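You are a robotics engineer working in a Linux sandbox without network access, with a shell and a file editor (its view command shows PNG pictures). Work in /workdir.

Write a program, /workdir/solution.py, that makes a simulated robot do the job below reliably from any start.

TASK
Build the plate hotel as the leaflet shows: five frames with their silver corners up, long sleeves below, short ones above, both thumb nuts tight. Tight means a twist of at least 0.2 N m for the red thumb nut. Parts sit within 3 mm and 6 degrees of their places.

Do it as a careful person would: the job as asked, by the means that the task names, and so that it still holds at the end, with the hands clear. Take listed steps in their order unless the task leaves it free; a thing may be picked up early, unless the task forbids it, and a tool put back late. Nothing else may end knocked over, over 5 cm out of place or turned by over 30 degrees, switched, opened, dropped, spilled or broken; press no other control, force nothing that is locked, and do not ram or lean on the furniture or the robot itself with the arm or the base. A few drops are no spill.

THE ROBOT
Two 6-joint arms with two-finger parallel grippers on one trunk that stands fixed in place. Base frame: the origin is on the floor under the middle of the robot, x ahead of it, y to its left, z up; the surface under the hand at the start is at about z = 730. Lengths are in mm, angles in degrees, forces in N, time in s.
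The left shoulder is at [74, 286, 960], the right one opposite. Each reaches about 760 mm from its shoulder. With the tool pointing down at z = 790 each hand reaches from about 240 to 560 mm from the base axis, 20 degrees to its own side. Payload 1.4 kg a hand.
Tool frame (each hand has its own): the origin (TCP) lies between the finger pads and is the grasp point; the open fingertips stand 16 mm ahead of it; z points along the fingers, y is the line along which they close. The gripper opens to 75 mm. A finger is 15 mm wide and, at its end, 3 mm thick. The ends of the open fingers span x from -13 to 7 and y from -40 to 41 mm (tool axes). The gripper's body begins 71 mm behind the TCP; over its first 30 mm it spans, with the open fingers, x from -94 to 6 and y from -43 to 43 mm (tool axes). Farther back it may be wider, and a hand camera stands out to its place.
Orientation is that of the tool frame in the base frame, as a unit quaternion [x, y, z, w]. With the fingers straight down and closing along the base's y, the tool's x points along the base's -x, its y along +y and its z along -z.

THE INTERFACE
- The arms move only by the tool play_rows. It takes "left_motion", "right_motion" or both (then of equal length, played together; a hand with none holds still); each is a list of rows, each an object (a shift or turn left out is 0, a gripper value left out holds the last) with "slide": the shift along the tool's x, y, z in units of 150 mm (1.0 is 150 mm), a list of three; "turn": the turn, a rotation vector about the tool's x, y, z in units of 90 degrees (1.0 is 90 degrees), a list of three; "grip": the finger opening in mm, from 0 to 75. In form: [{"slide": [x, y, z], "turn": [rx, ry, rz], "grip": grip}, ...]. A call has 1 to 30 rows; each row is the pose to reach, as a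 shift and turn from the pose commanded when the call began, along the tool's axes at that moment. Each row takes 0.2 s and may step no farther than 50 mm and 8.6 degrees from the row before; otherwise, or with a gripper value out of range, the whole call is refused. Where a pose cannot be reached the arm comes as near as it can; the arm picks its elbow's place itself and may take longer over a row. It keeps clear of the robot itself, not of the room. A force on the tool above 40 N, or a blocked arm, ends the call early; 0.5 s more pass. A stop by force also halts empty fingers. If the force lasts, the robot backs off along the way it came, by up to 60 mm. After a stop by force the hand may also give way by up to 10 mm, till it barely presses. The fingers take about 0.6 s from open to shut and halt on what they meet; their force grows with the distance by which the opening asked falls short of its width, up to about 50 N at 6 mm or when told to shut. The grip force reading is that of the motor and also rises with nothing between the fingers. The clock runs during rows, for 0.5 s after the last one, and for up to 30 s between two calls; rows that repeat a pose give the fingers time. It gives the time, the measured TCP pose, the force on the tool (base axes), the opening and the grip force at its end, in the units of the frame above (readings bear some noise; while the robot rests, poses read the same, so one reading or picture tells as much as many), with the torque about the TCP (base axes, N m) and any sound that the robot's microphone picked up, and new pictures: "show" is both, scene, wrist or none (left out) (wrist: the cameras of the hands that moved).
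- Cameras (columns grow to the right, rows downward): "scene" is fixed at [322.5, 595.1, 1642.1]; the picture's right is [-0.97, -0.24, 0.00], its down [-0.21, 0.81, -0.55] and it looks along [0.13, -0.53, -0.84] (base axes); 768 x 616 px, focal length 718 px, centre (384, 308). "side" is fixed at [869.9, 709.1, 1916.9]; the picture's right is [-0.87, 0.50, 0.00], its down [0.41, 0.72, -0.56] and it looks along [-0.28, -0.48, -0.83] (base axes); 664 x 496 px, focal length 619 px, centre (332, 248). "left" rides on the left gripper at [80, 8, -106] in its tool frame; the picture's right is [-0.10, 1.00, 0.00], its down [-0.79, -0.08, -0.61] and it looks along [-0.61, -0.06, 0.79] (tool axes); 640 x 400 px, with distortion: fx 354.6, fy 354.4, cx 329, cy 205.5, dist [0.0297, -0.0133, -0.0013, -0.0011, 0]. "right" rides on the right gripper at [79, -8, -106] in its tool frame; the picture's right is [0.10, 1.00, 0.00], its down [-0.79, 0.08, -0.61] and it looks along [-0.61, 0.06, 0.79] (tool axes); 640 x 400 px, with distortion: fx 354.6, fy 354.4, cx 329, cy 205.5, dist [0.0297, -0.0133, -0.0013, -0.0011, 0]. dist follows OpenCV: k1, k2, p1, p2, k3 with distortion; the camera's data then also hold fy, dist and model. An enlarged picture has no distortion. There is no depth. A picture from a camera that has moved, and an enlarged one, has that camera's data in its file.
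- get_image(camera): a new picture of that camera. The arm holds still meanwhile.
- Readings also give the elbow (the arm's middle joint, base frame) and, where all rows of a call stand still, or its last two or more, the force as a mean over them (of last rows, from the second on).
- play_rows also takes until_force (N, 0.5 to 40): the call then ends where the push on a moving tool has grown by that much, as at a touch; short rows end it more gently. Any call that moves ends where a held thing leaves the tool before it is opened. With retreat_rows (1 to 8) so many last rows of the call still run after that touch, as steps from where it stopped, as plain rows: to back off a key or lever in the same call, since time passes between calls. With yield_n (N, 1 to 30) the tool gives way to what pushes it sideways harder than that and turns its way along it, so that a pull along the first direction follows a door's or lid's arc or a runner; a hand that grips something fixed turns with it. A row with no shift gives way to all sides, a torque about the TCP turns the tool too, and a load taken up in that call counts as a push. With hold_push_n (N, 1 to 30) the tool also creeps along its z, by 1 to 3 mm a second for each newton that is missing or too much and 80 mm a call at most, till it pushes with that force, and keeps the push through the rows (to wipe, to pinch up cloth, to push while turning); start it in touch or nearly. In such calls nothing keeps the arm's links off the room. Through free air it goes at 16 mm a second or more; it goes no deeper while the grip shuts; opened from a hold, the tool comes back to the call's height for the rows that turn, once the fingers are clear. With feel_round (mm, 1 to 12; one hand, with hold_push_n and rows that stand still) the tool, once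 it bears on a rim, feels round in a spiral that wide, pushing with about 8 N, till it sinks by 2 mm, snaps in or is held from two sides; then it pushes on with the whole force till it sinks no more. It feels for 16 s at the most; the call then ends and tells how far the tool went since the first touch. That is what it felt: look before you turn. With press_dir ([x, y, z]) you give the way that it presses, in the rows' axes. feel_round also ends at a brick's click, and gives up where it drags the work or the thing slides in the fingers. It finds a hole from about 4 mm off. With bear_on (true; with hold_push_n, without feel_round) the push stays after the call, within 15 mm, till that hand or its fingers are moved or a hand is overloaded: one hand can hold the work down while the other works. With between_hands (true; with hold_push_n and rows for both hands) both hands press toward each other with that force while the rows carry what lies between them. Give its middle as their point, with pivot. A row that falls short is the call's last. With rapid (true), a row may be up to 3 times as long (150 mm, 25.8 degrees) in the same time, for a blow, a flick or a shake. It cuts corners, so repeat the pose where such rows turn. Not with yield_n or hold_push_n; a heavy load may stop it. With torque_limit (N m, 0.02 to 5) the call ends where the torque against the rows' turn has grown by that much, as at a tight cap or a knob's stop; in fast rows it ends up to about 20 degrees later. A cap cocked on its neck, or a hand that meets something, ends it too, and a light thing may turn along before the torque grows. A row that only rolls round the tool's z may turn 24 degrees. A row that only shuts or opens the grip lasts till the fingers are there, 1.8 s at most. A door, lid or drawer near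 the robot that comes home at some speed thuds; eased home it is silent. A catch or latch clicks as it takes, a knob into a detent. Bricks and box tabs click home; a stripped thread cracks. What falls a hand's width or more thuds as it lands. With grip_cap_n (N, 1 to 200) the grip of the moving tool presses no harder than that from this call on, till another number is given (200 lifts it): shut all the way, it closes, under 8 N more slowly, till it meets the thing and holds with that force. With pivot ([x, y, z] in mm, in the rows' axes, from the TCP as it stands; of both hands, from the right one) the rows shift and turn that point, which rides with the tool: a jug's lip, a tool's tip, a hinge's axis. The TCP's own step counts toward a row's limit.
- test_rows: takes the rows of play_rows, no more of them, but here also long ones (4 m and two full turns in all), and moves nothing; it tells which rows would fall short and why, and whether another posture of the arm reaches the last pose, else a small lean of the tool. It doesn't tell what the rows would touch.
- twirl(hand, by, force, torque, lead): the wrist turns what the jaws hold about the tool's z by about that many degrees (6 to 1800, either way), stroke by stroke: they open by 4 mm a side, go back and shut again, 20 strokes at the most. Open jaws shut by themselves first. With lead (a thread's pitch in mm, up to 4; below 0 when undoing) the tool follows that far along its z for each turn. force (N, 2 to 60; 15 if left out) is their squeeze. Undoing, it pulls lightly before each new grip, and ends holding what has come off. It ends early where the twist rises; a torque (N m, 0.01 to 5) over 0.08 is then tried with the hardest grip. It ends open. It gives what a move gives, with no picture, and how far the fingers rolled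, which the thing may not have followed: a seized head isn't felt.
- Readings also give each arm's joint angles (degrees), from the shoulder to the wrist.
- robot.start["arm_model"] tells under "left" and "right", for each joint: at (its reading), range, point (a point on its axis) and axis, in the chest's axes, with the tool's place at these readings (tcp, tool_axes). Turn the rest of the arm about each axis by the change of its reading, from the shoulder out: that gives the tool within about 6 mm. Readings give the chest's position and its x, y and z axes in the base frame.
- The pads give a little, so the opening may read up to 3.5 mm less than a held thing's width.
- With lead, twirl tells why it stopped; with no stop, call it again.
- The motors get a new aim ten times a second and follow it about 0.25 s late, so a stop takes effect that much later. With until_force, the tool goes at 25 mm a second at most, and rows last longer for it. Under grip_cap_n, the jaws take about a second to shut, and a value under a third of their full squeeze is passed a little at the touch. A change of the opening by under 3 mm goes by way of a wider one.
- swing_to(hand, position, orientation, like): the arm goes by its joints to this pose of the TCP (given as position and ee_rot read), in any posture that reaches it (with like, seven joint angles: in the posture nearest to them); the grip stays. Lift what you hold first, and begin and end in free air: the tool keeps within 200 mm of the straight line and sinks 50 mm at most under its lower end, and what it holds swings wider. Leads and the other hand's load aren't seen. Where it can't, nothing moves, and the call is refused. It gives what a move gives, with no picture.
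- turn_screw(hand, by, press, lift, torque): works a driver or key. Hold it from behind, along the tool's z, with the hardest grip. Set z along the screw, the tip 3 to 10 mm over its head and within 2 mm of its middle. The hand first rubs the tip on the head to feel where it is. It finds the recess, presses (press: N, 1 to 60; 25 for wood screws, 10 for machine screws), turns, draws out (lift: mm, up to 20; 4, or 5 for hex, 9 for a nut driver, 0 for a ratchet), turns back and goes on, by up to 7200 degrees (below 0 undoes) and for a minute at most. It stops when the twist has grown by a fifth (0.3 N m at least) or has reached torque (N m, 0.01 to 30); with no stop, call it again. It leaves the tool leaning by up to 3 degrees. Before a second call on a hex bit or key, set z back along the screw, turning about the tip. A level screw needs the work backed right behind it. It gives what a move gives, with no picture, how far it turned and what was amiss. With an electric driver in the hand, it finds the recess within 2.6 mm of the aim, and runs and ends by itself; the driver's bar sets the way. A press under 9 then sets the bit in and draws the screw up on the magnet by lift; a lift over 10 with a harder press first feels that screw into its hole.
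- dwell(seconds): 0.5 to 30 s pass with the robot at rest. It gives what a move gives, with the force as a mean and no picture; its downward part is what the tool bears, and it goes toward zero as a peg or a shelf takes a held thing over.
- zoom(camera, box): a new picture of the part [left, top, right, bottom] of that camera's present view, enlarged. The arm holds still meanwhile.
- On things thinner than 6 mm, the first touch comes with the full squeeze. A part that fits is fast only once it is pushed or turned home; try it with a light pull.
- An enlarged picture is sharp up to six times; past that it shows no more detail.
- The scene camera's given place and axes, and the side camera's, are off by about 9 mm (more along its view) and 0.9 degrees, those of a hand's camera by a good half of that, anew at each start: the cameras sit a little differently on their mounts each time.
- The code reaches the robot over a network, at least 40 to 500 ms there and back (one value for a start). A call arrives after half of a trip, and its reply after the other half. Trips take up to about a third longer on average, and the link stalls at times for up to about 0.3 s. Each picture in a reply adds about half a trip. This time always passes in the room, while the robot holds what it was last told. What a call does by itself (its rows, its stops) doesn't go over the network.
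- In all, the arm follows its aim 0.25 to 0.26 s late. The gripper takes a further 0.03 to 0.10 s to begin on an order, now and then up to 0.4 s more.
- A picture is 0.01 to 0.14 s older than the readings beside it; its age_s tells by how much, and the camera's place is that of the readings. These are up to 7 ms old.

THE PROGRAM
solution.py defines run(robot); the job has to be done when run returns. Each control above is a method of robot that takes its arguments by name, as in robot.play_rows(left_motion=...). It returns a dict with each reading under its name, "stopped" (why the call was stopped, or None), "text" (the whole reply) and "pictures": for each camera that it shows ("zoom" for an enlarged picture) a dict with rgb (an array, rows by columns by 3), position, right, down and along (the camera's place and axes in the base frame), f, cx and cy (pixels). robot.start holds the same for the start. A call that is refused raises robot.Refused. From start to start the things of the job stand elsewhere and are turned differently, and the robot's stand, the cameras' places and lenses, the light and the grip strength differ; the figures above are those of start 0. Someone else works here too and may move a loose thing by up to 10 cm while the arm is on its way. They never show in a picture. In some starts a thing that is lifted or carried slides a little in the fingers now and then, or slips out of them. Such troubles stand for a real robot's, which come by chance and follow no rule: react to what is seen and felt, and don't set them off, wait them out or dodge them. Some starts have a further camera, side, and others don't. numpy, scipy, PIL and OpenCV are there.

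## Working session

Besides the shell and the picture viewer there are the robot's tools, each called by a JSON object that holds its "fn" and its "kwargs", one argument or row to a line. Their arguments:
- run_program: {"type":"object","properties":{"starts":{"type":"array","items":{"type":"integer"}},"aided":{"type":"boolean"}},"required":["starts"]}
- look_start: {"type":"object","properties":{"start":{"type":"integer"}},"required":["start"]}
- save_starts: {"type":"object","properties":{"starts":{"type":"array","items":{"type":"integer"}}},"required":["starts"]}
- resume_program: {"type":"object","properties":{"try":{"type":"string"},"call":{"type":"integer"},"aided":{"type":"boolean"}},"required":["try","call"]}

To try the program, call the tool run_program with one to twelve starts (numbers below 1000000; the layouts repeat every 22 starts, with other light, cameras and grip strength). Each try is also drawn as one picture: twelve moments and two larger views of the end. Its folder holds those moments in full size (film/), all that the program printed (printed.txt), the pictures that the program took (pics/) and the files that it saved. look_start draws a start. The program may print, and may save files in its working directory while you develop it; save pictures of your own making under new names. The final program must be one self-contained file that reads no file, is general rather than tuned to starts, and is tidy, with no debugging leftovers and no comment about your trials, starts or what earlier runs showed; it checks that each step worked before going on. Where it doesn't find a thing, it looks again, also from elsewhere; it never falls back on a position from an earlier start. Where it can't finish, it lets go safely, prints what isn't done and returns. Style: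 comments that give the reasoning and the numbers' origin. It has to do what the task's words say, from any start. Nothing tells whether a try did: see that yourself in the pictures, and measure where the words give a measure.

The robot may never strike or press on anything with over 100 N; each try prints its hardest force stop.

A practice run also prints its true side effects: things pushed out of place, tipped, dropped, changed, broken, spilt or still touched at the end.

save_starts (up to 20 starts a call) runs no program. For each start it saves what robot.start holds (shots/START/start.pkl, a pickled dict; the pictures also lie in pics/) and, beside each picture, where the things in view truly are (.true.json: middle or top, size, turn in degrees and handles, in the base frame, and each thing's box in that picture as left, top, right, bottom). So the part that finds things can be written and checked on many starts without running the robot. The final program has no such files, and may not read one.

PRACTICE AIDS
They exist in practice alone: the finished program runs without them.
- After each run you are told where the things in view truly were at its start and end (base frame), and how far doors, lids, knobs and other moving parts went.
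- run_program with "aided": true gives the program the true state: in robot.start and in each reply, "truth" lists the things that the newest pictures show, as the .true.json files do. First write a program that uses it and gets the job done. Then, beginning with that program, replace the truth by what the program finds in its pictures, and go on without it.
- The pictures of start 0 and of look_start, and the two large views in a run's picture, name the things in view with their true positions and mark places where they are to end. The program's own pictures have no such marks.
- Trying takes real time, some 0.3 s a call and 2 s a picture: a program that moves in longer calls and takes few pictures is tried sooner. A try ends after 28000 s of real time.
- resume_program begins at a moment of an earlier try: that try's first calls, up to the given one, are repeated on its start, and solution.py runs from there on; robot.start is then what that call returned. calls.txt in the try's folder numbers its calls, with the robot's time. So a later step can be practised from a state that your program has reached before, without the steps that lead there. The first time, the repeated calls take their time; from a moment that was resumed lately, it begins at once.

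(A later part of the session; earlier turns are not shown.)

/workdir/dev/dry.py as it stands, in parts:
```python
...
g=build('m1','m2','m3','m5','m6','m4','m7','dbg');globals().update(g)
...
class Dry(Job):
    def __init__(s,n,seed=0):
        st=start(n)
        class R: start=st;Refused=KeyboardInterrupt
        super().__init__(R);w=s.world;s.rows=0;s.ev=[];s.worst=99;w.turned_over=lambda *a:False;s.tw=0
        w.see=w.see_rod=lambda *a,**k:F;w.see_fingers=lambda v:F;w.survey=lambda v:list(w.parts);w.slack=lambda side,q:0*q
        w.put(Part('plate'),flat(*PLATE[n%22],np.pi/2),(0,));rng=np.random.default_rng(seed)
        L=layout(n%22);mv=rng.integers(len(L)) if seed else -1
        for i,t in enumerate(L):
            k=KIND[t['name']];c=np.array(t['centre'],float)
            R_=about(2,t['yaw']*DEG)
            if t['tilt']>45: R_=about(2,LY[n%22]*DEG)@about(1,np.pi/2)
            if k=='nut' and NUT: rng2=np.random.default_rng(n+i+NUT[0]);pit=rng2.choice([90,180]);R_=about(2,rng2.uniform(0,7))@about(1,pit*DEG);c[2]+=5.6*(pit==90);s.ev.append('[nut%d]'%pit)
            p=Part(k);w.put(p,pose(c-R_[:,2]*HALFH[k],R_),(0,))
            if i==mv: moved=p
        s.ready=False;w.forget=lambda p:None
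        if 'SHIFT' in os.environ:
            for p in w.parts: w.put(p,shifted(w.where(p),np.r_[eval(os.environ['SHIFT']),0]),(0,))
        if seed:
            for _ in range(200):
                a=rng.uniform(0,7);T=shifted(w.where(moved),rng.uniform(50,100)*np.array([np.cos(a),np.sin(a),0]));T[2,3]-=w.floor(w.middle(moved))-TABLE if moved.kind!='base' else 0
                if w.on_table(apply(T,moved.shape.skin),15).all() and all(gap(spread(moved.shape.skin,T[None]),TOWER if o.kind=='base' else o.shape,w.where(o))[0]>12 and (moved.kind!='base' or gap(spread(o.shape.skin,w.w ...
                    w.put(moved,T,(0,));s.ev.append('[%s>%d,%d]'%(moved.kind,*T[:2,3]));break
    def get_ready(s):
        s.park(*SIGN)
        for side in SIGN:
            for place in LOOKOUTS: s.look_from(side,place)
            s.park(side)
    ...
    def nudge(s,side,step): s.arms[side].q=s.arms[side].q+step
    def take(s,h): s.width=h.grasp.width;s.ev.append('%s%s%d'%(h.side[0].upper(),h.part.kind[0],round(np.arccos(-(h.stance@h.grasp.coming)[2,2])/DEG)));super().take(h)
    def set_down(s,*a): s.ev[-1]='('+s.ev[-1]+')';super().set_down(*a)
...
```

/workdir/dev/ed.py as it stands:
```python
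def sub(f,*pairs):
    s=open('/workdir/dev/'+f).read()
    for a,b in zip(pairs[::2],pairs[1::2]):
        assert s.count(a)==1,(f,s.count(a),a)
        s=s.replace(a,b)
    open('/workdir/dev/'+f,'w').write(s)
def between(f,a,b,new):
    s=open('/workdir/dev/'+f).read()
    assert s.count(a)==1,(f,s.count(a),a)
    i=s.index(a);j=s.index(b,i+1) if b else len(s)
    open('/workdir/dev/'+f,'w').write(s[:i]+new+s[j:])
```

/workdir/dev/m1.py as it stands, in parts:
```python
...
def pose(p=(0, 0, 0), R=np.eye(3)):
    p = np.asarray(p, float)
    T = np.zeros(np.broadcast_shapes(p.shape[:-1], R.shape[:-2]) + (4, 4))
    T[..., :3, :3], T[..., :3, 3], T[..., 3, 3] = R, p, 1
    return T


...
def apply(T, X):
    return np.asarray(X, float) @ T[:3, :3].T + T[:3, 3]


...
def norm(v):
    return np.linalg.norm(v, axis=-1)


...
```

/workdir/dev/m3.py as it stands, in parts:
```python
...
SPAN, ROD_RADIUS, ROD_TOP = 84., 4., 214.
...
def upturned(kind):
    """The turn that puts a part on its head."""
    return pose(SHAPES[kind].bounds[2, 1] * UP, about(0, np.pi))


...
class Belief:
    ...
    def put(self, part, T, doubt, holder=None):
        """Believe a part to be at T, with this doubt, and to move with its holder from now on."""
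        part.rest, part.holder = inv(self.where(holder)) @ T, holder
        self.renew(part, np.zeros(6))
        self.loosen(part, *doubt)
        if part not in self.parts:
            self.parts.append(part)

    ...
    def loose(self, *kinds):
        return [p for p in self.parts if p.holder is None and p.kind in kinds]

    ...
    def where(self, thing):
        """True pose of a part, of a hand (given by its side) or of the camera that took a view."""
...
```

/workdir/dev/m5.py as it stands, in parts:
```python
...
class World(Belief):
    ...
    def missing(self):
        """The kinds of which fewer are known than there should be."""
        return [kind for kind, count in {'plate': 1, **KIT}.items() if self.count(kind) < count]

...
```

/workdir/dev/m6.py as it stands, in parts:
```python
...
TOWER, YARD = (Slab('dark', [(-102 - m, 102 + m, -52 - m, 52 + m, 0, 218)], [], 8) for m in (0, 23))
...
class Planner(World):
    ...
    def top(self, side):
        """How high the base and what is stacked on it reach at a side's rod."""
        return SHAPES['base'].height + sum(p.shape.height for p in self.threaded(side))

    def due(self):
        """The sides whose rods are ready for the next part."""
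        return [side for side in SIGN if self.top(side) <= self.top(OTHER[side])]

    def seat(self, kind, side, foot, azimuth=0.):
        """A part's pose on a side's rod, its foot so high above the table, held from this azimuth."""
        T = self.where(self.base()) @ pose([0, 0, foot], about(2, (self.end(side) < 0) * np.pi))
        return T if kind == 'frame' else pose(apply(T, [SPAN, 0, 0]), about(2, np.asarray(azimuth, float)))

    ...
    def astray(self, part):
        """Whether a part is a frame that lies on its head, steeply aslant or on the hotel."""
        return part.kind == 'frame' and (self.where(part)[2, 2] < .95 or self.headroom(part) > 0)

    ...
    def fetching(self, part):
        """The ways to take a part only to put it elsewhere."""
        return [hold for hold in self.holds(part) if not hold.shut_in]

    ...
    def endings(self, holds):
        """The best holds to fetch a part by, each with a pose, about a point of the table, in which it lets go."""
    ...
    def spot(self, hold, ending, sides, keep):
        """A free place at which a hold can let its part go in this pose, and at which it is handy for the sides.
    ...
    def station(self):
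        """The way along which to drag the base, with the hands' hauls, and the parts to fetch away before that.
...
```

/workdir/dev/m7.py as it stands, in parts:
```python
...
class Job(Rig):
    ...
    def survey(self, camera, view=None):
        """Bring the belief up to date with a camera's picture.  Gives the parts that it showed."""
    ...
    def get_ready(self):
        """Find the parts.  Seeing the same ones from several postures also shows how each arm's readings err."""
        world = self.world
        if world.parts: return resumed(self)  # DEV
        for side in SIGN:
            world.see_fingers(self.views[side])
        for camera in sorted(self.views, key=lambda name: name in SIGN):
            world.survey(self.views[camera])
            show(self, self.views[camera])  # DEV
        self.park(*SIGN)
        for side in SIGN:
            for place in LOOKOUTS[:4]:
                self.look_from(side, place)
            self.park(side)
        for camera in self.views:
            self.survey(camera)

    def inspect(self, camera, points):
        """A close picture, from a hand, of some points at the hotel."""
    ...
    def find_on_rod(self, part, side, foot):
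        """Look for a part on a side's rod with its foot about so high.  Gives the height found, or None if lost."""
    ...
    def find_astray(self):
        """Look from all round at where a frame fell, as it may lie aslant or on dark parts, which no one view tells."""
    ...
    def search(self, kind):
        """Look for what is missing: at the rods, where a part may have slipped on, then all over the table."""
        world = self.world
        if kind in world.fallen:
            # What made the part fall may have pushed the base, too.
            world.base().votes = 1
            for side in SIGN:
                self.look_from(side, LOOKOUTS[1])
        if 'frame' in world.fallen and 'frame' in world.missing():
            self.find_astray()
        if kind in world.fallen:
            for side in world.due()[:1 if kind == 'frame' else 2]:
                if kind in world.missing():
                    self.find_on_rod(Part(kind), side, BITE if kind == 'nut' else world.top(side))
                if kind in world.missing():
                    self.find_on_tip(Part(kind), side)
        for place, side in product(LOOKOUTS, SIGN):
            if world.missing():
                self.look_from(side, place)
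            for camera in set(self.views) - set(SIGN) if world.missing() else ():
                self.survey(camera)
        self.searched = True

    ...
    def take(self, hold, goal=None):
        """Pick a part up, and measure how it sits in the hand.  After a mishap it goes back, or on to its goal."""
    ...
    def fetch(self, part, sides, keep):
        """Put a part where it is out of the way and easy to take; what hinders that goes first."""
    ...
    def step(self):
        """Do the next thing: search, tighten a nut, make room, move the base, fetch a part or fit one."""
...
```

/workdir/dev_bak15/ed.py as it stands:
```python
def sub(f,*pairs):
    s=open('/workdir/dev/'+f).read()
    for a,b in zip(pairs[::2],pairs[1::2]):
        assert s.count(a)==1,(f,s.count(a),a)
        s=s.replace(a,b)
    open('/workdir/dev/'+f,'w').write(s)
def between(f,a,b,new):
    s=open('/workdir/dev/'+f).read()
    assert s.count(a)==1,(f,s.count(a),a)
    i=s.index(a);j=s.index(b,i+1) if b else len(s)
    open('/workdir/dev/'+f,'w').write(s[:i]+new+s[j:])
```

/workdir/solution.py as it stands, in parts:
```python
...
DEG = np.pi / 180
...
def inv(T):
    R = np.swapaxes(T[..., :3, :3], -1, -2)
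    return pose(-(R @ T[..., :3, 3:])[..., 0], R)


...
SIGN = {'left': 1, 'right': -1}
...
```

```bash
cd /workdir/dev; diff <(cat ../dev_bak15/m7.py) m7.py; ls stop 2>/dev/null; cat resume.txt | head; ls hook_*
```

```text
102c102
<         world.lose(part)
---
>         world.forget(part)
104a105,112
>     def check_on_rod(self, part, side, foot):
>         """The height at which a part is seen that has to be on a side's rod."""
>         height = self.find_on_rod(part, side, foot)
>         if height is None:
>             self.world.lose(part)
>             raise Mishap('the %s is not seen at its place on the rod' % NAMES[part.kind])
>         return height
> 
121a130,154
>     def find_astray(self):
>         """Look from all round at where a frame fell, as it may lie aslant or on dark parts, which no one view tells."""
>         world, part = self.world, Part('frame')
>         points = np.r_[world.fallen['frame'][:2], TABLE] + corners(-80, 80, -80, 80, 0, 100)
>         self.park(*SIGN)
>         sights = [world.sight(self.zoom(camera, points, 110)) for camera in self.views if camera not in SIGN]
>         for side in SIGN:
>             for close in (False, True, True):
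>                 busy = world.joints(OTHER[side])
>                 self.travel(side, world.viewpoint(side, points, busy) if close else self.posture(side, LOOKOUTS[1]),
>                             grip=75)
>                 view = self.look(side)
>                 self.survey(side, view)
>                 sights.append(world.sight(view))
>                 world.distrust(side)
>             self.park(side)
>         T = world.fallen_frame(sights) if 'frame' in world.missing() else None
>         if T is not None:
>             world.failed_views, side = [], world.due()[0]
>             holes = apply(inv(world.seat('frame', side, world.top(side))) @ T, [(-SPAN, 0, 9), (SPAN, 0, 9)])
>             seated = norm(abs(holes) - [SPAN, 0, 9]).max() < 9
>             if not seated or self.find_on_rod(part, side, world.top(side)) is None:
>                 world.put(part, T, (3, 3, 2, 3))
>                 part.votes = 2
> 
129a163,165
>         if 'frame' in world.fallen and 'frame' in world.missing():
>             self.find_astray()
>         if kind in world.fallen:
149c185
<         self.travel(side, ik(side, shifted(hold.pose, HOVER * UP))[0], grip=grasp.opening)
---
>         self.travel(side, ik(side, grasp.before(hold.pose, HOVER))[0], grip=grasp.opening)
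162c198
<         self.go(side, shifted(T, 9 * UP), 20)
---
>         self.go(side, grasp.before(T, 9), 20)
176,177c212,213
<     def take(self, hold):
<         """Pick a part up, and measure how it sits in the hand."""
---
>     def take(self, hold, goal=None):
>         """Pick a part up, and measure how it sits in the hand.  After a mishap it goes back, or on to its goal."""
178a215
>         hold.stance = hold.stance if goal is None else goal
230,234c267,269
<         world = self.world
<         skin = spread(world.held(side).shape.skin, world.where(world.held(side))[None])
<         low = TABLE + ROD_TOP + 15 - skin[..., 2].min()
<         if low > 0 and gap(skin, TOWER, world.where(world.base()))[0] < 1:
<             self.rise(side, low, 12)
---
>         world, part = self.world, self.world.held(side)
>         if world.headroom(part) > 0:
>             self.rise(side, world.headroom(part), 12)
238c273,277
<         self.let_go(side, opening, T, (4, .3, 4, .3))
---
>         if leans(part, T):
>             self.let_go(side, opening, toppled(T), (15, .3, 10, .3))
>             self.go(side, backed(world.where(side)), 5, free=False)
>         else:
>             self.let_go(side, opening, toppled(T) if part.kind == 'frame' else T, (4, .3, 4, .3))
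255,266c294,299
<         for pitch in (0, 90, 270):
<             tried = set()
<             for hold in holds:
<                 fresh = (hold.side, hold.grasp) not in tried and len(tried) < 8
<                 if fresh and not hold.blockers and hold.can_rest(pitch):
<                     tried.add((hold.side, hold.grasp))
<                     T = world.spot(hold, pitch, sides, keep)
<                     if T is not None:
<                         say('fetch to', T[:3, 3], yaw_of(T) / DEG, pitch)  # DEV
<                         self.take(hold)
<                         hold.stance = T
<                         return self.set_down(hold.side, T, hold.grasp.opening)
---
>         for hold, ending in world.endings(holds):
>             T = world.spot(hold, ending, sides, keep)
>             if T is not None:
>                 say('fetch to', T[:3, 3], yaw_of(T) / DEG, np.arccos(T[2, 2]) / DEG)  # DEV
>                 self.take(hold, T)
>                 return self.set_down(hold.side, T, hold.grasp.opening)
398,399c431
<         if self.find_on_rod(part, side, seat) is None:
<             raise Mishap('the %s is not seen on its seat' % NAMES[kind])
---
>         self.check_on_rod(part, side, seat)
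432,433c464
<             if self.find_on_rod(nut, side, foot) is None:
<                 raise Mishap('the thumb nut is not on its rod')
---
>             self.check_on_rod(nut, side, foot)
492,493c523
<         found = self.find_on_rod(nut, side, seat)
<         if found is None or found > seat + 2.5:
---
>         if self.check_on_rod(nut, side, seat) > seat + 2.5:
509c539,542
<         world.wary = False
---
>         for owed, count in world.owed.items():
>             if world.count(owed) < count:
>                 raise Mishap('a %s that has gone astray is not to be found' % NAMES[owed])
>         world.wary, world.owed = False, {}
519,520c552,555
<         if chores:
<             return self.fetch(chores[0], SIGN, keep)
---
>         for part in [part for part in world.loose('frame') if world.astray(part)] + chores:
>             # What a frame has fallen on may come to light.
>             self.searched &= not world.astray(part)
>             return self.fetch(part, SIGN, keep)
46 /workdir/runs/022_start46/state_115.pkl
51 /workdir/runs/022_start51/state_436.pkl
hook_100.py
hook_102.py
hook_103.py
hook_104.py
hook_107.py
hook_108.py
hook_114.py
hook_118.py
hook_124.py
hook_136.py
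hook_146.py
hook_158.py
hook_168.py
hook_29.py
hook_3083.py
hook_3088.py
hook_3090.py
hook_3105.py
hook_3110.py
hook_3112.py
hook_3127.py
hook_3132.py
hook_3134.py
hook_3149.py
hook_3154.py
hook_3156.py
hook_32.py
hook_52.py
hook_54.py
hook_92.py
```

```bash
cd /workdir/dev; diff ../dev_bak15/m6.py m6.py; cat hook_3083.py hook_3156.py; for n in 3083 3088 3090 3105 3110 3112 3127 3132 3149 3154 3156; do echo $n $(grep -h "STATE\|INJECTED" ../runs/036_start$n/say.txt | tail -2 | cut -c1-60); done
```

```text
115c115,116
<     Its use is to 'thread' the part, only to 'fetch' it, or only to 'tow' it along the table."""
---
>     Its use is to 'thread' the part, only to 'fetch' it, only to 'tow' it along the table, or to 'rescue' a frame
>     that lies astray.  `axes` is the frame in which the pad's place and the angles are given."""
117c118
<     def __init__(self, pad, azimuth, tilt, width, use, cost=0., askew=0, roll=0):
---
>     def __init__(self, pad, azimuth, tilt, width, use, cost=0., askew=0, roll=0, axes=np.eye(4)):
120c121
<         self.coming = tool(pad - aside, (azimuth + askew) * DEG, tilt * DEG, roll * DEG) @ pose(-PAD)
---
>         self.coming = axes @ tool(pad - aside, (azimuth + askew) * DEG, tilt * DEG, roll * DEG) @ pose(-PAD)
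122c123
<         self.held = holding(pad, azimuth * DEG, self.tilt)
---
>         self.held = axes @ holding(pad, azimuth * DEG, self.tilt)
125a127,130
>     def before(self, T, distance):
>         """Tool poses on the way in to T: from straight above, but along the fingers where a frame may lean."""
>         return T @ pose(-distance * UP) if self.use == 'rescue' else shifted(T, distance * UP)
> 
137c142
<     some 38 degrees serve both ends best."""
---
>     some 38 degrees serve both ends best.  A frame that lies astray has no pitch."""
142a148,153
>         if pitch is None:
>             # It is taken from either face, or, as it may stand on edge, by both faces of a long bar.
>             ways = [*product(spots, (np.eye(4), upturned(kind))), *product(
>                 [((x, 0, 0), 6, a) for x in (-38, 0, 38) for a in (0, 180)], [pose((0, 38, 9), about(0, -np.pi / 2))])]
>             return [Grasp(pad, azimuth, tilt, width, 'rescue', (width != 47) * (10 + abs(pad[0]) / 4), axes=axes)
>                     for (pad, width, azimuth), axes in ways for tilt in (-35, -20, 0, 20, 35, 45, 50, 60)]
148c159
<                 if (tilt > 40 or not askew) and pitch == 0] + [
---
>                 if tilt > 40 or not askew] + [
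150c161
<             for pad, width, azimuth in tips for tilt in (49, 52.5) for askew in (0, -15, 15, -30, 30) if pitch == 0]
---
>             for pad, width, azimuth in tips for tilt in (49, 52.5) for askew in (0, -15, 15, -30, 30)]
170a182,219
> def toppled(T):
>     """Where a frame comes to rest that is let go at T, with one edge on the table."""
>     hull = np.concatenate(SHAPES['frame'].hulls)
>     edge, normal = min(apply(T, hull), key=lambda p: p[2]), np.sign(T[2, 2]) * T[:3, 2]
>     axis = np.cross(normal, UP)
>     T = pose(edge, rot(axis * np.arcsin(min(norm(axis), 1)) / (norm(axis) + 1e-9))) @ pose(-edge) @ T
>     return shifted(T, (edge[2] - apply(T, hull)[:, 2].min()) * UP)
> 
> 
> def leans(part, T):
>     """Whether a part is a frame that would topple if it were let go at T."""
>     return part.kind == 'frame' and abs(T[2, 2]) < .95
> 
> 
> def backed(T):
>     """Tool poses at which a hand has drawn its fingers from under a frame that leans on them."""
>     return shifted(T, 25 * UP - 75 * T[..., :3, 2] * [1, 1, 0] / norm(T[..., :2, 2])[..., None])
> 
> 
> @lru_cache(None)
> def landings(side, grasp):
>     """The best poses, about a point of the table, in which a hand can let a rescued frame go; each with its cost.
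> 
>     No hand can turn a frame right over, but from 12 degrees short of upright it topples the way that it leans.
>     One that can only be laid down on its head is turned over in a second go."""
>     tilt, roll = (a.ravel() * DEG for a in np.meshgrid(np.arange(-35, 91, 5), np.arange(-90, 91, 15)))
>     T = tool((0, 0, 0), 0, tilt, roll) @ inv(grasp.held)
>     low = spread(np.concatenate(SHAPES['frame'].hulls), T)[..., 2].min(1)
>     T = shifted(T, np.outer(-low, UP) - T[:, :3, 3] * [1, 1, 0])
>     hand = hand_balls(side)[0] + hand_balls(side)[1] * grasp.opening
>     clear = (spread(hand[:, :3], T @ grasp.held)[..., 2] - hand[:, 3]).min(1) > 1
>     lean = np.arccos(T[:, 2, 2].clip(-1, 1)) / DEG
>     # From under a leaning frame the hand backs off level, for which it has to be well tilted.
>     fine = clear & (abs(lean - 90) > 12) & ((tilt > 30 * DEG) | (abs(lean - 90) > 80))
>     cost = np.where(lean < 90, lean, 400 - lean) / 4 + T[:, 2, 3] / 4 + abs(roll) / DEG / 10 + np.where(fine, 0, np.inf)
>     return [(cost[i], T[i]) for i in cost.argsort()[:3] if cost[i] < np.inf]
> 
> 
184a234,235
>         if self.grasp.use == 'rescue':
>             return pitch == 0 and any(T[2, 2] > 0 for _, T in landings(self.side, self.grasp))
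300a352,361
>     def headroom(self, part):
>         """How far a part has to go straight up to be clear of the rods; 0 if it is not among them."""
>         X = apply(inv(self.where(self.base())) @ self.where(part), part.shape.skin)
>         among = (TOWER.distance(X) < 1) & (X[:, 2] > SHAPES['base'].height)
>         return among.any() * (ROD_TOP + 15 - X[:, 2].min())
> 
>     def astray(self, part):
>         """Whether a part is a frame that lies on its head, steeply aslant or on the hotel."""
>         return part.kind == 'frame' and (self.where(part)[2, 2] < .95 or self.headroom(part) > 0)
> 
321c382,383
<         out = []
---
>         out, astray = [], self.astray(part)
>         lifts = np.linspace(0, max(self.headroom(part), HOVER), 5)[1:] if astray else []
324,325c386,388
<             for pitch in set(map(pitch_of, every)):
<                 stances = every[[pitch_of(T) == pitch for T in every]]
---
>             pitches = [None if astray else pitch_of(T) for T in every]
>             for pitch in set(pitches):
>                 stances = every[[p == pitch for p in pitches]]
327c390,392
<                     q, cost = self.postures(side, np.array([stances, pose(HOVER * UP) @ stances]) @ grasp.coming)
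---
>                     T = stances @ grasp.coming
>                     way = [T, grasp.before(T, HOVER)] + [shifted(T, lift * UP) for lift in lifts]
>                     q, cost = self.postures(side, np.array(way))
333a399
>         coming = cloud[:, :2 * cloud.shape[1] // (2 + len(lifts))]
335c401
<         fixed = np.minimum(self.room_gaps(cloud)[:3].min(0), gap(cloud, part.shape, self.where(part)) + 3)
---
>         fixed = np.minimum(self.room_gaps(cloud)[:3].min(0), gap(coming, part.shape, self.where(part)) + 3)
338c404,405
<                 gaps = gap(cloud, *self.solid(other))
---
>                 # The fingertips may graze what a fallen frame lies on.
>                 gaps = gap(cloud + [0, 0, 4 * astray, 0], *self.solid(other))
344c411
<                         out[i].shut_in |= gaps[i] < 8
---
>                         out[i].shut_in |= gaps[i] < (1 if astray else 8)
393,394c460,461
<         """Whether one of the sides can take a part and thread it, or any hand can stand a lying nut up."""
<         if part.kind == 'nut' and self.where(part)[2, 2] < .7:
---
>         """Whether one of the sides can take a part and thread it, or any hand can right a fallen nut or frame."""
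>         if part.kind in ('nut', 'frame') and self.where(part)[2, 2] < .7:
398,399c465,485
<     def spot(self, hold, pitch, sides, keep):
<         """A free place at which this hold can set its part down at a pitch, and at which it is handy for the sides.
---
>     def endings(self, holds):
>         """The best holds to fetch a part by, each with a pose, about a point of the table, in which it lets go."""
>         holds, options = [hold for hold in holds if not hold.blockers], []
>         if holds and holds[0].grasp.use == 'rescue':
>             options = [(hold.cost + cost, hold, T) for hold in holds for cost, T in landings(hold.side, hold.grasp)]
>             options.sort(key=lambda option: option[0])
>             return [(hold, T) for up in (1, -1) for _, hold, T in [o for o in options if up * o[2][2, 2] > 0][:12]]
>         for pitch in (0, 90, 270):
>             # Of the holds that share a hand and a grasp, the cheapest stands for all.
>             first = {}
>             for hold in holds:
>                 if hold.can_rest(pitch):
>                     first.setdefault((hold.side, hold.grasp), hold)
>             for hold in list(first.values())[:8]:
>                 middle = hold.part.shape.height / 2
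>                 rise = hold.part.shape.radius if pitch else middle
>                 options.append((hold, pose(rise * UP, about(1, pitch * DEG)) @ pose(-middle * UP)))
>         return options
> 
>     def spot(self, hold, ending, sides, keep):
>         """A free place at which a hold can let its part go in this pose, and at which it is handy for the sides.
402,408c488,495
<         part, side, lying = hold.part, hold.side, pitch % 180
<         rise = part.shape.radius if lying else part.shape.height / 2
<         grid = np.stack(np.meshgrid(np.arange(220, 700, 20.), np.arange(-480, 481, 20.), TABLE + rise), -1)
<         poses = pose(grid[self.on_table(grid, 25), None], about(2, np.arange(24) * 15 * DEG) @ about(1, pitch * DEG))
<         poses = poses.reshape(-1, 4, 4) @ pose(-part.shape.height / 2 * UP)
<         q, cost = self.postures(side, poses @ hold.grasp.held)
<         cost += self.postures(side, pose(HOVER * UP) @ poses @ hold.grasp.held)[1] / 4
---
>         part, side = hold.part, hold.side
>         resting = toppled(ending) if part.kind == 'frame' else ending
>         lying = abs(resting[2, 2]) < .7
>         grid = np.stack(np.meshgrid(np.arange(220, 700, 20.), np.arange(-480, 481, 20.), TABLE), -1)
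>         places = pose(grid[self.on_table(grid, 25), None], about(2, np.arange(24) * 15 * DEG)).reshape(-1, 4, 4)
>         poses, tools = places @ resting, places @ ending @ hold.grasp.held
>         q, cost = self.postures(side, np.array([tools, backed(tools)] if leans(part, ending) else [tools]))
>         q, cost = q.transpose(1, 0, 2), cost.max(0) + self.postures(side, shifted(tools, HOVER * UP))[1] / 4
414c501
<             cost += (abs(distance - 420) / 5 + askew / 3 * bool(lying or part.kind == 'frame')) / len(sides)
---
>             cost += (abs(distance - 420) / 5 + askew / 3 * (lying or part.kind == 'frame')) / len(sides)
416c503
<         poses, q, cost = (a[np.isfinite(cost)] for a in (poses, q, cost))
---
>         places, poses, q, cost = (a[np.isfinite(cost)] for a in (places, poses, q, cost))
423c510,511
<         order = order[self.clearance(balls(side, q[order], hold.grasp.opening), but=[part]) > .5]
---
>         for stage in range(q.shape[1]):
>             order = order[self.clearance(balls(side, q[order, stage], hold.grasp.opening), but=[part]) > .5]
427c515
<         for T in poses[order]:
---
>         for place, T in zip(places[order], poses[order]):
431c519
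<                         return T
---
>                         return place @ ending
def hook(job): drop_frame(0,[5, 2, 14],0)
def hook(job): drop_frame(6,[-25, 35, 30],10)
3083 100.7 STATE 52 0 True 130.4 INJECTED left [496.24 -74.81 962.03]
3088 42.0 STATE 26 0 True 71.1 INJECTED left [580.11 -11.35 973.74]
3090 48.7 STATE 26 0 True 83.3 INJECTED left [536.21 40.47 985.88]
3105 74.9 STATE 41 0 True 107.0 INJECTED left [502.93 -6.46 998.03]
3110 43.0 STATE 26 0 True 72.4 INJECTED left [579.96 -16.35 958.13]
3112 46.0 STATE 26 0 True 79.1 INJECTED left [556.53 23.63 982.87]
3127 235.6 STATE 141 3 True 270.4 INJECTED right [498.58 -75.51 966.8 ]
3132 214.5 STATE 137 3 True 243.8 INJECTED left [544.36 20.07 986.28]
3149 215.2 STATE 133 3 True 248.4 INJECTED right [ 497. -126.07 990.38]
3154 336.2 STATE 220 6 True 364.3 INJECTED left [578.73 -14.63 968.73]
3156 333.6 STATE 209 6 True 362.5 INJECTED right [545.84 -27.19 981.6 ]
```

```bash
cd /workdir/dev; export OMP_NUM_THREADS=1; python3 - <<'E'
from ed import *
sub('m7.py',"        world.wary, world.owed = False, {}\n","        world.wary = False\n",
'''        for part in [part for part in world.loose('frame') if world.astray(part)] + chores:
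            # What a frame has fallen on may come to light.
            self.searched &= not world.astray(part)
            return self.fetch(part, SIGN, keep)
''','''        astray = [part for part in world.loose('frame') if world.astray(part)]
        if astray:
            # What the frame has fallen on may come to light.
            self.searched = False
            return self.fetch(astray[0], SIGN, keep)
        world.owed = {}
        if chores:
            return self.fetch(chores[0], SIGN, keep)
''',
'''        """Look from all round at where a frame fell, as it may lie aslant or on dark parts, which no one view tells."""
''','''        """Whether a look from all round finds a fallen frame off its seat.

        It may lie aslant or on other dark parts, where no single view tells its pose."""
''',
'''        if T is not None:
            world.failed_views, side = [], world.due()[0]
            holes = apply(inv(world.seat('frame', side, world.top(side))) @ T, [(-SPAN, 0, 9), (SPAN, 0, 9)])
            seated = norm(abs(holes) - [SPAN, 0, 9]).max() < 9
            if not seated or self.find_on_rod(part, side, world.top(side)) is None:
                world.put(part, T, (3, 3, 2, 3))
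                part.votes = 2
''','''        if T is None:
            return False
        world.failed_views, side = [], world.due()[0]
        holes = apply(inv(world.seat('frame', side, world.top(side))) @ T, [(-SPAN, 0, 9), (SPAN, 0, 9)])
        if norm(abs(holes) - [SPAN, 0, 9]).max() < 9 and self.find_on_rod(part, side, world.top(side)) is not None:
            return False
        world.put(part, T, (3, 3, 2, 3))
        part.votes = 2
        return True
''',
'''        if 'frame' in world.fallen and 'frame' in world.missing():
            self.find_astray()
''','''        if 'frame' in world.fallen and 'frame' in world.missing() and self.find_astray():
            return
''',
"""then all over the table.\"\"\"
        world = self.world
""","""then all over the table.\"\"\"
        world, self.searched = self.world, True
""","                self.survey(camera)\n        self.searched = True\n","                self.survey(camera)\n")
sub('dry.py',"        s.ready=False;w.forget=lambda p:None\n","""        s.ready=False;w.forget=lambda p:None
        if 'OVER' in os.environ:
            for p in w.loose('frame')[:2]: w.put(p,w.where(p)@upturned('frame'),(0,))
""","def take(s,h):","def take(s,h,*a):","super().take(h)","super().take(h,*a)")
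E
head -c 1500 /tmp/dryA.txt; echo; (python3 dry.py 0 1 6 9 > /tmp/d1.txt 2>&1 &  OVER=1 python3 dry.py 3 10 14 > /tmp/d2.txt 2>&1; wait); cat /tmp/d1.txt /tmp/d2.txt; grep -h "^0 \|^1 \|^6 \|^9 " /tmp/dryA.txt /tmp/dryB.txt
```

```text
0 OK  1279s cpu34 (Ll10) BASE519,60,90@90,90 Lf40 Rl38 Ll38 Lf40 Rl38 Ll0 Rf40 Ls38 Rs38 Lf40 Ls38 Rs38 (Rf50) Rf40 Rn38 Ln38
1 OK  1329s cpu36 (Ls44) (Ll52) Lf40 Ll38 Rl38 Lf40 Ll38 (Rl30) Rl0 Rf40 Ls38 Rs38 Lf40 Rs38 Ls38 (Rf50) Rf40 Rn38 Ln38
2 OK  1250s cpu37 (Rl56) BASE520,0,-90@90,90 Lf40 Rl38 Ll38 Rf40 Rl38 Ll38 Lf40 Ls38 Rs38 Rf40 Ls50 Rs44 Lf40 Ln38 Rn38
3 OK  1261s cpu47 Lf40 Rl38 Ll38 Rf34 Rl38 Ll38 Lf40 Rs38 Ls38 (Rf40) Lf40 Rs38 Ls38 (Rf45) Rf40 Rn38 (Rn38) Ln38
4 OK  1436s cpu41 (Lf40) BASE570,120,-72@90,90 (Rs52) BASE570,30,-89@90,90 Lf40 Ll38 Rl44 Lf40 Ll38 (Rl60) Rl44 Lf40 Rs44 Ls38 Rf40 Rs44 Ls50 (Rf45) Rf45 Rn38 (Rn38) Ln38
5 OK  1243s cpu33 BASE519,30,-89@90,90 Lf40 Rl38 Ll38 Lf40 Rl38 Ll38 Rf40 Rs38 Ls38 Lf40 Rs38 Ls38 Rf40 Rn38 Ln38
6 OK  1294s cpu40 (Ll38) (Rl38) Rf40 Rl50 Ll38 Lf40 Ll38 Rl38 Rf40 Ls38 Rs38 Lf40 Ls38 (Ls46) Rs0 (Lf28) Lf40 Rn38 Ln38
7 OK  1386s cpu36 BASE554,-60,-72@90,90 Rf40 Rl38 Ll38 Lf50 Rl38 Ll38 Lf50 Ls50 Rs38 Lf50 Ls38 Rs38 (Rf45) Rf40 Rn38 (Rn38) Ln38
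8 OK  1275s cpu35 Lf45 Ll44 Rl44 Lf45 Ll44 Rl44 Lf45 Ls38 Rs44 (Rf40) Rf45 Rs44 Ls44 Rf50 Ln38 Rn44
9 OK  1147s cpu44 (Rl38) (Rl38) Lf34 Rl38 Ll38 Rf34 Rl38 Ll38 Lf40 Rs38 Ls38 Rf40 Rs44 Ls38 (Rf40) Lf34 Rn38 Ln38
10 OK  1225s cpu32 Lf40 Rl38 Ll38 Rf40 Rl38 Ll38 Lf40 Rs38 Ls38 Lf40 Rs38 Ls38 Rf45 Rn38 Ln50

0 OK  1279s cpu33 (Ll10) BASE519,60,90@90,90 Lf40 Rl38 Ll38 Lf40 Rl38 Ll0 Rf40 Ls38 Rs38 Lf40 Ls38 Rs38 (Rf50) Rf40 Rn38 Ln38
1 OK  1329s cpu34 (Ls44) (Ll52) Lf40 Ll38 Rl38 Lf40 Ll38 (Rl30) Rl0 Rf40 Ls38 Rs38 Lf40 Rs38 Ls38 (Rf50) Rf40 Rn38 Ln38
6 OK  1294s cpu37 (Ll38) (Rl38) Rf40 Rl50 Ll38 Lf40 Ll38 Rl38 Rf40 Ls38 Rs38 Lf40 Ls38 (Ls46) Rs0 (Lf28) Lf40 Rn38 Ln38
9 OK  1147s cpu39 (Rl38) (Rl38) Lf34 Rl38 Ll38 Rf34 Rl38 Ll38 Lf40 Rs38 Ls38 Rf40 Rs44 Ls38 (Rf40) Lf34 Rn38 Ln38
3 OK  1321s cpu44 (Lf20) (Rf50) (Rf20) Lf40 Rl38 Ll38 Rf34 Rl38 Ll38 Lf40 Rs38 Ls38 Rf40 Rs38 Ls38 (Rf40) Lf40 Rn38 (Rn38) Ln38
10 OK  1331s cpu40 (Lf45) (Lf35) (Rf45) (Rf35) Lf40 Rl38 Ll38 Rf40 Rl38 Ll38 Lf40 Rs38 Ls38 Lf45 Rs38 Ls38 Rf40 Rn38 Ln50
14 FAIL  534s cpu174 (Lf45) (Lf35) (Rf50) (Rf0) (Rf0) (Rf0) (Rf0) (Rf0) (Rf0) (Rf0) (Rf0) (Rf0) (Rf0) (Rf0) (Rf0) (Rf0) (Rf0) (Rf0) (Rf0) (Rf0) (Rf0) (Rf0) (Rf0) (Rf0) (Rf0) (Rf0) (Rf0) (Rf0) (Rf0) (Rf0) (Rf0) (Rf0)
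0 OK  1279s cpu34 (Ll10) BASE519,60,90@90,90 Lf40 Rl38 Ll38 Lf40 Rl38 Ll0 Rf40 Ls38 Rs38 Lf40 Ls38 Rs38 (Rf50) Rf40 Rn38 Ln38
1 OK  1329s cpu36 (Ls44) (Ll52) Lf40 Ll38 Rl38 Lf40 Ll38 (Rl30) Rl0 Rf40 Ls38 Rs38 Lf40 Rs38 Ls38 (Rf50) Rf40 Rn38 Ln38
6 OK  1294s cpu40 (Ll38) (Rl38) Rf40 Rl50 Ll38 Lf40 Ll38 Rl38 Rf40 Ls38 Rs38 Lf40 Ls38 (Ls46) Rs0 (Lf28) Lf40 Rn38 Ln38
9 OK  1147s cpu44 (Rl38) (Rl38) Lf34 Rl38 Ll38 Rf34 Rl38 Ll38 Lf40 Rs38 Ls38 Rf40 Rs44 Ls38 (Rf40) Lf34 Rn38 Ln38
```

```bash
cd /workdir/dev; export OMP_NUM_THREADS=1; grep -v "trim\|pic\|STATE" /tmp/dry_14.txt | cut -c1-170 | sed -n 1,24p; cat > s9.py <<'E'
import os,sys
os.environ['OVER']='1'
from dry import *
g['OUT'][0]=open('/dev/null','w')
j=Dry(int(sys.argv[1]));j.get_ready()
for _ in range(int(sys.argv[2])): j.step()
w=j.world;part=[p for p in w.loose('frame') if w.astray(p)][0];way,hauls,ch=w.station();keep=[(YARD,T) for T in (way[::2] if hauls else way[:1])]
print([(p.kind,w.where(p)[:2,3].round()) for p in w.parts],bool(hauls))
calls=[];old=w.handy
w.handy=lambda p,s:(calls.append(w.where(p)[:2,3].round()),old(p,s))[1]
for h,e in w.endings(w.fetching(part)):
    calls.clear();T=w.spot(h,e,SIGN,keep);t=e@h.grasp.held
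    print(h.side,h.grasp.width,round(h.cost),'pick',round(np.arccos(-h.pose[2,2])/DEG),'lean',round(np.arccos(e[2,2])/DEG),'tilt',round(np.arccos(-t[2,2])/DEG),'roll',round(np.arcsin(t[2,1])/DEG),T is not None,len(calls),calls[:3])
E
python3 s9.py 14 4
```

```text
  54.6 station 50 [554.   0.] -90.0 151.66 best 151.66 stay 397.89 []
  54.6 fetch to [640. 320. 748.] 120.0 180.0
  54.6 take frame left [653. 270. 748.] cost 7.24 tilt 45.0 width 47 pitch 180 rescue 65.0
  61.8   shut 47 0.1
  73.2 station 50 [554.   0.] -90.0 151.66 best 151.66 stay 397.89 []
  73.2 fetch to [660.   360.   807.98] -159.47 60.22
  73.2 take frame left [640. 320. 748.] cost 24.89 tilt 35.0 width 16 pitch 180 rescue 34.0
  81.0   shut 16 0.1
 101.4 station 50 [554.   0.] -90.0 151.66 best 151.66 stay 397.89 []
 101.4 fetch to [ 420. -300.  748.] 90.0 180.0
 101.4 take frame right [ 748. -245.  748.] cost 20.59 tilt 50.0 width 47 pitch 180 rescue 65.0
 114.4   shut 47 0.1
 129.0 station 50 [554.   0.] -90.0 151.66 best 151.66 stay 397.89 []
 129.0 fetch to [ 420. -300.  748.] 90.0 180.0
 129.0 take frame right [ 420. -300.  748.] cost 2.28 tilt 0.0 width 47 pitch 180 rescue 65.0
 135.8   shut 47 0.1
 144.8 station 50 [554.   0.] -90.0 151.66 best 151.66 stay 397.89 []
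 144.8 fetch to [ 420. -300.  748.] 90.0 180.0
 144.8 take frame right [ 420. -300.  748.] cost 2.28 tilt 0.0 width 47 pitch 180 rescue 65.0
 149.6   shut 47 0.1
 158.6 station 50 [554.   0.] -90.0 151.66 best 151.66 stay 397.89 []
 158.6 fetch to [ 420. -300.  748.] 90.0 180.0
 158.6 take frame right [ 420. -300.  748.] cost 2.28 tilt 0.0 width 47 pitch 180 rescue 65.0
 163.4   shut 47 0.1
[('plate', array([409.,  30.])), ('base', array([598.,   6.])), ('long', array([ 434., -141.])), ('long', array([ 341., -114.])), ('long', array([ 472., -100.])), ('long', array([315.,  -5.])), ('frame', array([623., 385.])), ('frame', array([ 420., -300.])), ('frame', array([517., 232.])), ('frame', array([ 535., -237.])), ('frame', array([396., 297.])), ('nut', array([464.,  54.])), ('nut', array([ 555., -379.])), ('short', array([326., -52.])), ('short', array([ 345., -246.])), ('short', array([ 422., -316.])), ('short', array([310., 160.]))] True
right 16 19 pick 20 lean 76 tilt 90 roll -45 False 0 []
right 16 19 pick 20 lean 73 tilt 90 roll -30 False 0 []
right 16 19 pick 20 lean 76 tilt 85 roll -15 False 0 []
right 16 21 pick 20 lean 76 tilt 90 roll 45 False 0 []
right 16 21 pick 20 lean 73 tilt 90 roll 30 False 0 []
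right 16 21 pick 20 lean 76 tilt 85 roll 15 False 0 []
right 16 29 pick 35 lean 60 tilt 90 roll -30 False 0 []
right 16 29 pick 35 lean 61 tilt 85 roll -15 False 0 []
right 16 29 pick 35 lean 66 tilt 90 roll -45 False 0 []
right 16 32 pick 20 lean 76 tilt 90 roll -45 False 0 []
right 16 35 pick 20 lean 70 tilt 90 roll 0 False 0 []
right 16 35 pick 20 lean 71 tilt 90 roll -15 False 0 []
right 47 2 pick 0 lean 180 tilt 0 roll 0 True 1 [array([ 420., -300.])]
right 47 3 pick 0 lean 180 tilt 0 roll 0 True 1 [array([ 420., -300.])]
right 47 3 pick 20 lean 180 tilt 20 roll 0 True 1 [array([ 420., -300.])]
right 47 3 pick 20 lean 180 tilt 20 roll 0 True 1 [array([ 420., -300.])]
right 47 2 pick 0 lean 180 tilt 0 roll 0 True 1 [array([ 420., -300.])]
right 47 2 pick 0 lean 180 tilt 0 roll 0 True 1 [array([ 420., -300.])]
right 47 3 pick 0 lean 180 tilt 0 roll 0 True 1 [array([ 420., -300.])]
right 47 3 pick 0 lean 180 tilt 0 roll 0 True 1 [array([ 420., -300.])]
right 47 3 pick 20 lean 175 tilt 15 roll 0 True 1 [array([ 418., -300.])]
right 47 3 pick 20 lean 175 tilt 15 roll 0 True 1 [array([ 418., -300.])]
right 47 3 pick 20 lean 175 tilt 25 roll 0 True 1 [array([ 422., -320.])]
right 47 3 pick 20 lean 175 tilt 25 roll 0 True 1 [array([ 422., -320.])]
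```

```bash
cd /workdir; ls; ls dev | head -100; wc -l dev/m*.py final_v1.py solution.py; cat final.sh all.sh
```

```text
__pycache__
all.sh
dev
dev_bak10
dev_bak11
dev_bak12
dev_bak13
dev_bak14
dev_bak15
dev_bak6
dev_bak7
dev_bak8
dev_bak9
final.sh
final_v1.py
mk.sh
pics
runs
shots
solution.py
start0
a1.py
a10.py
a11.py
a12.py
a2.py
a3.py
a4.py
a5.py
a6.py
a7.py
a8.py
a9.py
b1.py
b2.py
b3.py
b4.py
b5.py
b6.py
b7.py
c1.py
c10.py
c11.py
c2.py
c3.py
c4.py
c5.py
c6.py
c7.py
c8.py
c9.py
cal20.pkl
cal26.pkl
cal4.pkl
cm.py
dbg.py
dry.py
e1.py
e10.py
e2.py
e3.py
e4.py
e5.py
e6.py
e7.py
e8.py
e9.py
ed.py
env.py
f1.py
f2.py
finger.pkl
fr.py
g1.py
g2.py
g3.py
g4.py
g5.py
he.pkl
hook_100.py
hook_102.py
hook_103.py
hook_104.py
hook_107.py
hook_108.py
hook_114.py
hook_118.py
hook_124.py
hook_136.py
hook_146.py
hook_158.py
hook_168.py
hook_29.py
hook_3083.py
hook_3088.py
hook_3090.py
hook_3105.py
hook_3110.py
hook_3112.py
hook_3127.py
hook_3132.py
hook_3134.py
hook_3149.py
hook_3154.py
hook_3156.py
hook_32.py
hook_52.py
hook_54.py
hook_92.py
k1.py
kin.py
lay.py
lib0.py
m0.py
m1.png
m1.py
m2.png
m2.py
m2x.py
m3.png
m3.py
    15 dev/m0.py
   139 dev/m1.py
    88 dev/m2.py
    63 dev/m2x.py
   595 dev/m3.py
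   207 dev/m4.py
   299 dev/m5.py
    25 dev/m5a.py
   636 dev/m6.py
   660 dev/m7.py
    14 dev/mont.py
  2370 final_v1.py
  2529 solution.py
  7640 total
#!/bin/bash
cd /workdir/dev; cat m0.py m1.py m2.py m3.py m5.py m6.py m4.py m7.py | grep -v '# DEV$' > ${1:-../solution.py}; python3 -m py_compile ${1:-../solution.py}; date
#!/bin/bash
cd /workdir; ./mk.sh m1 m2 m3 m5 m6 m4 m7 dbg
```

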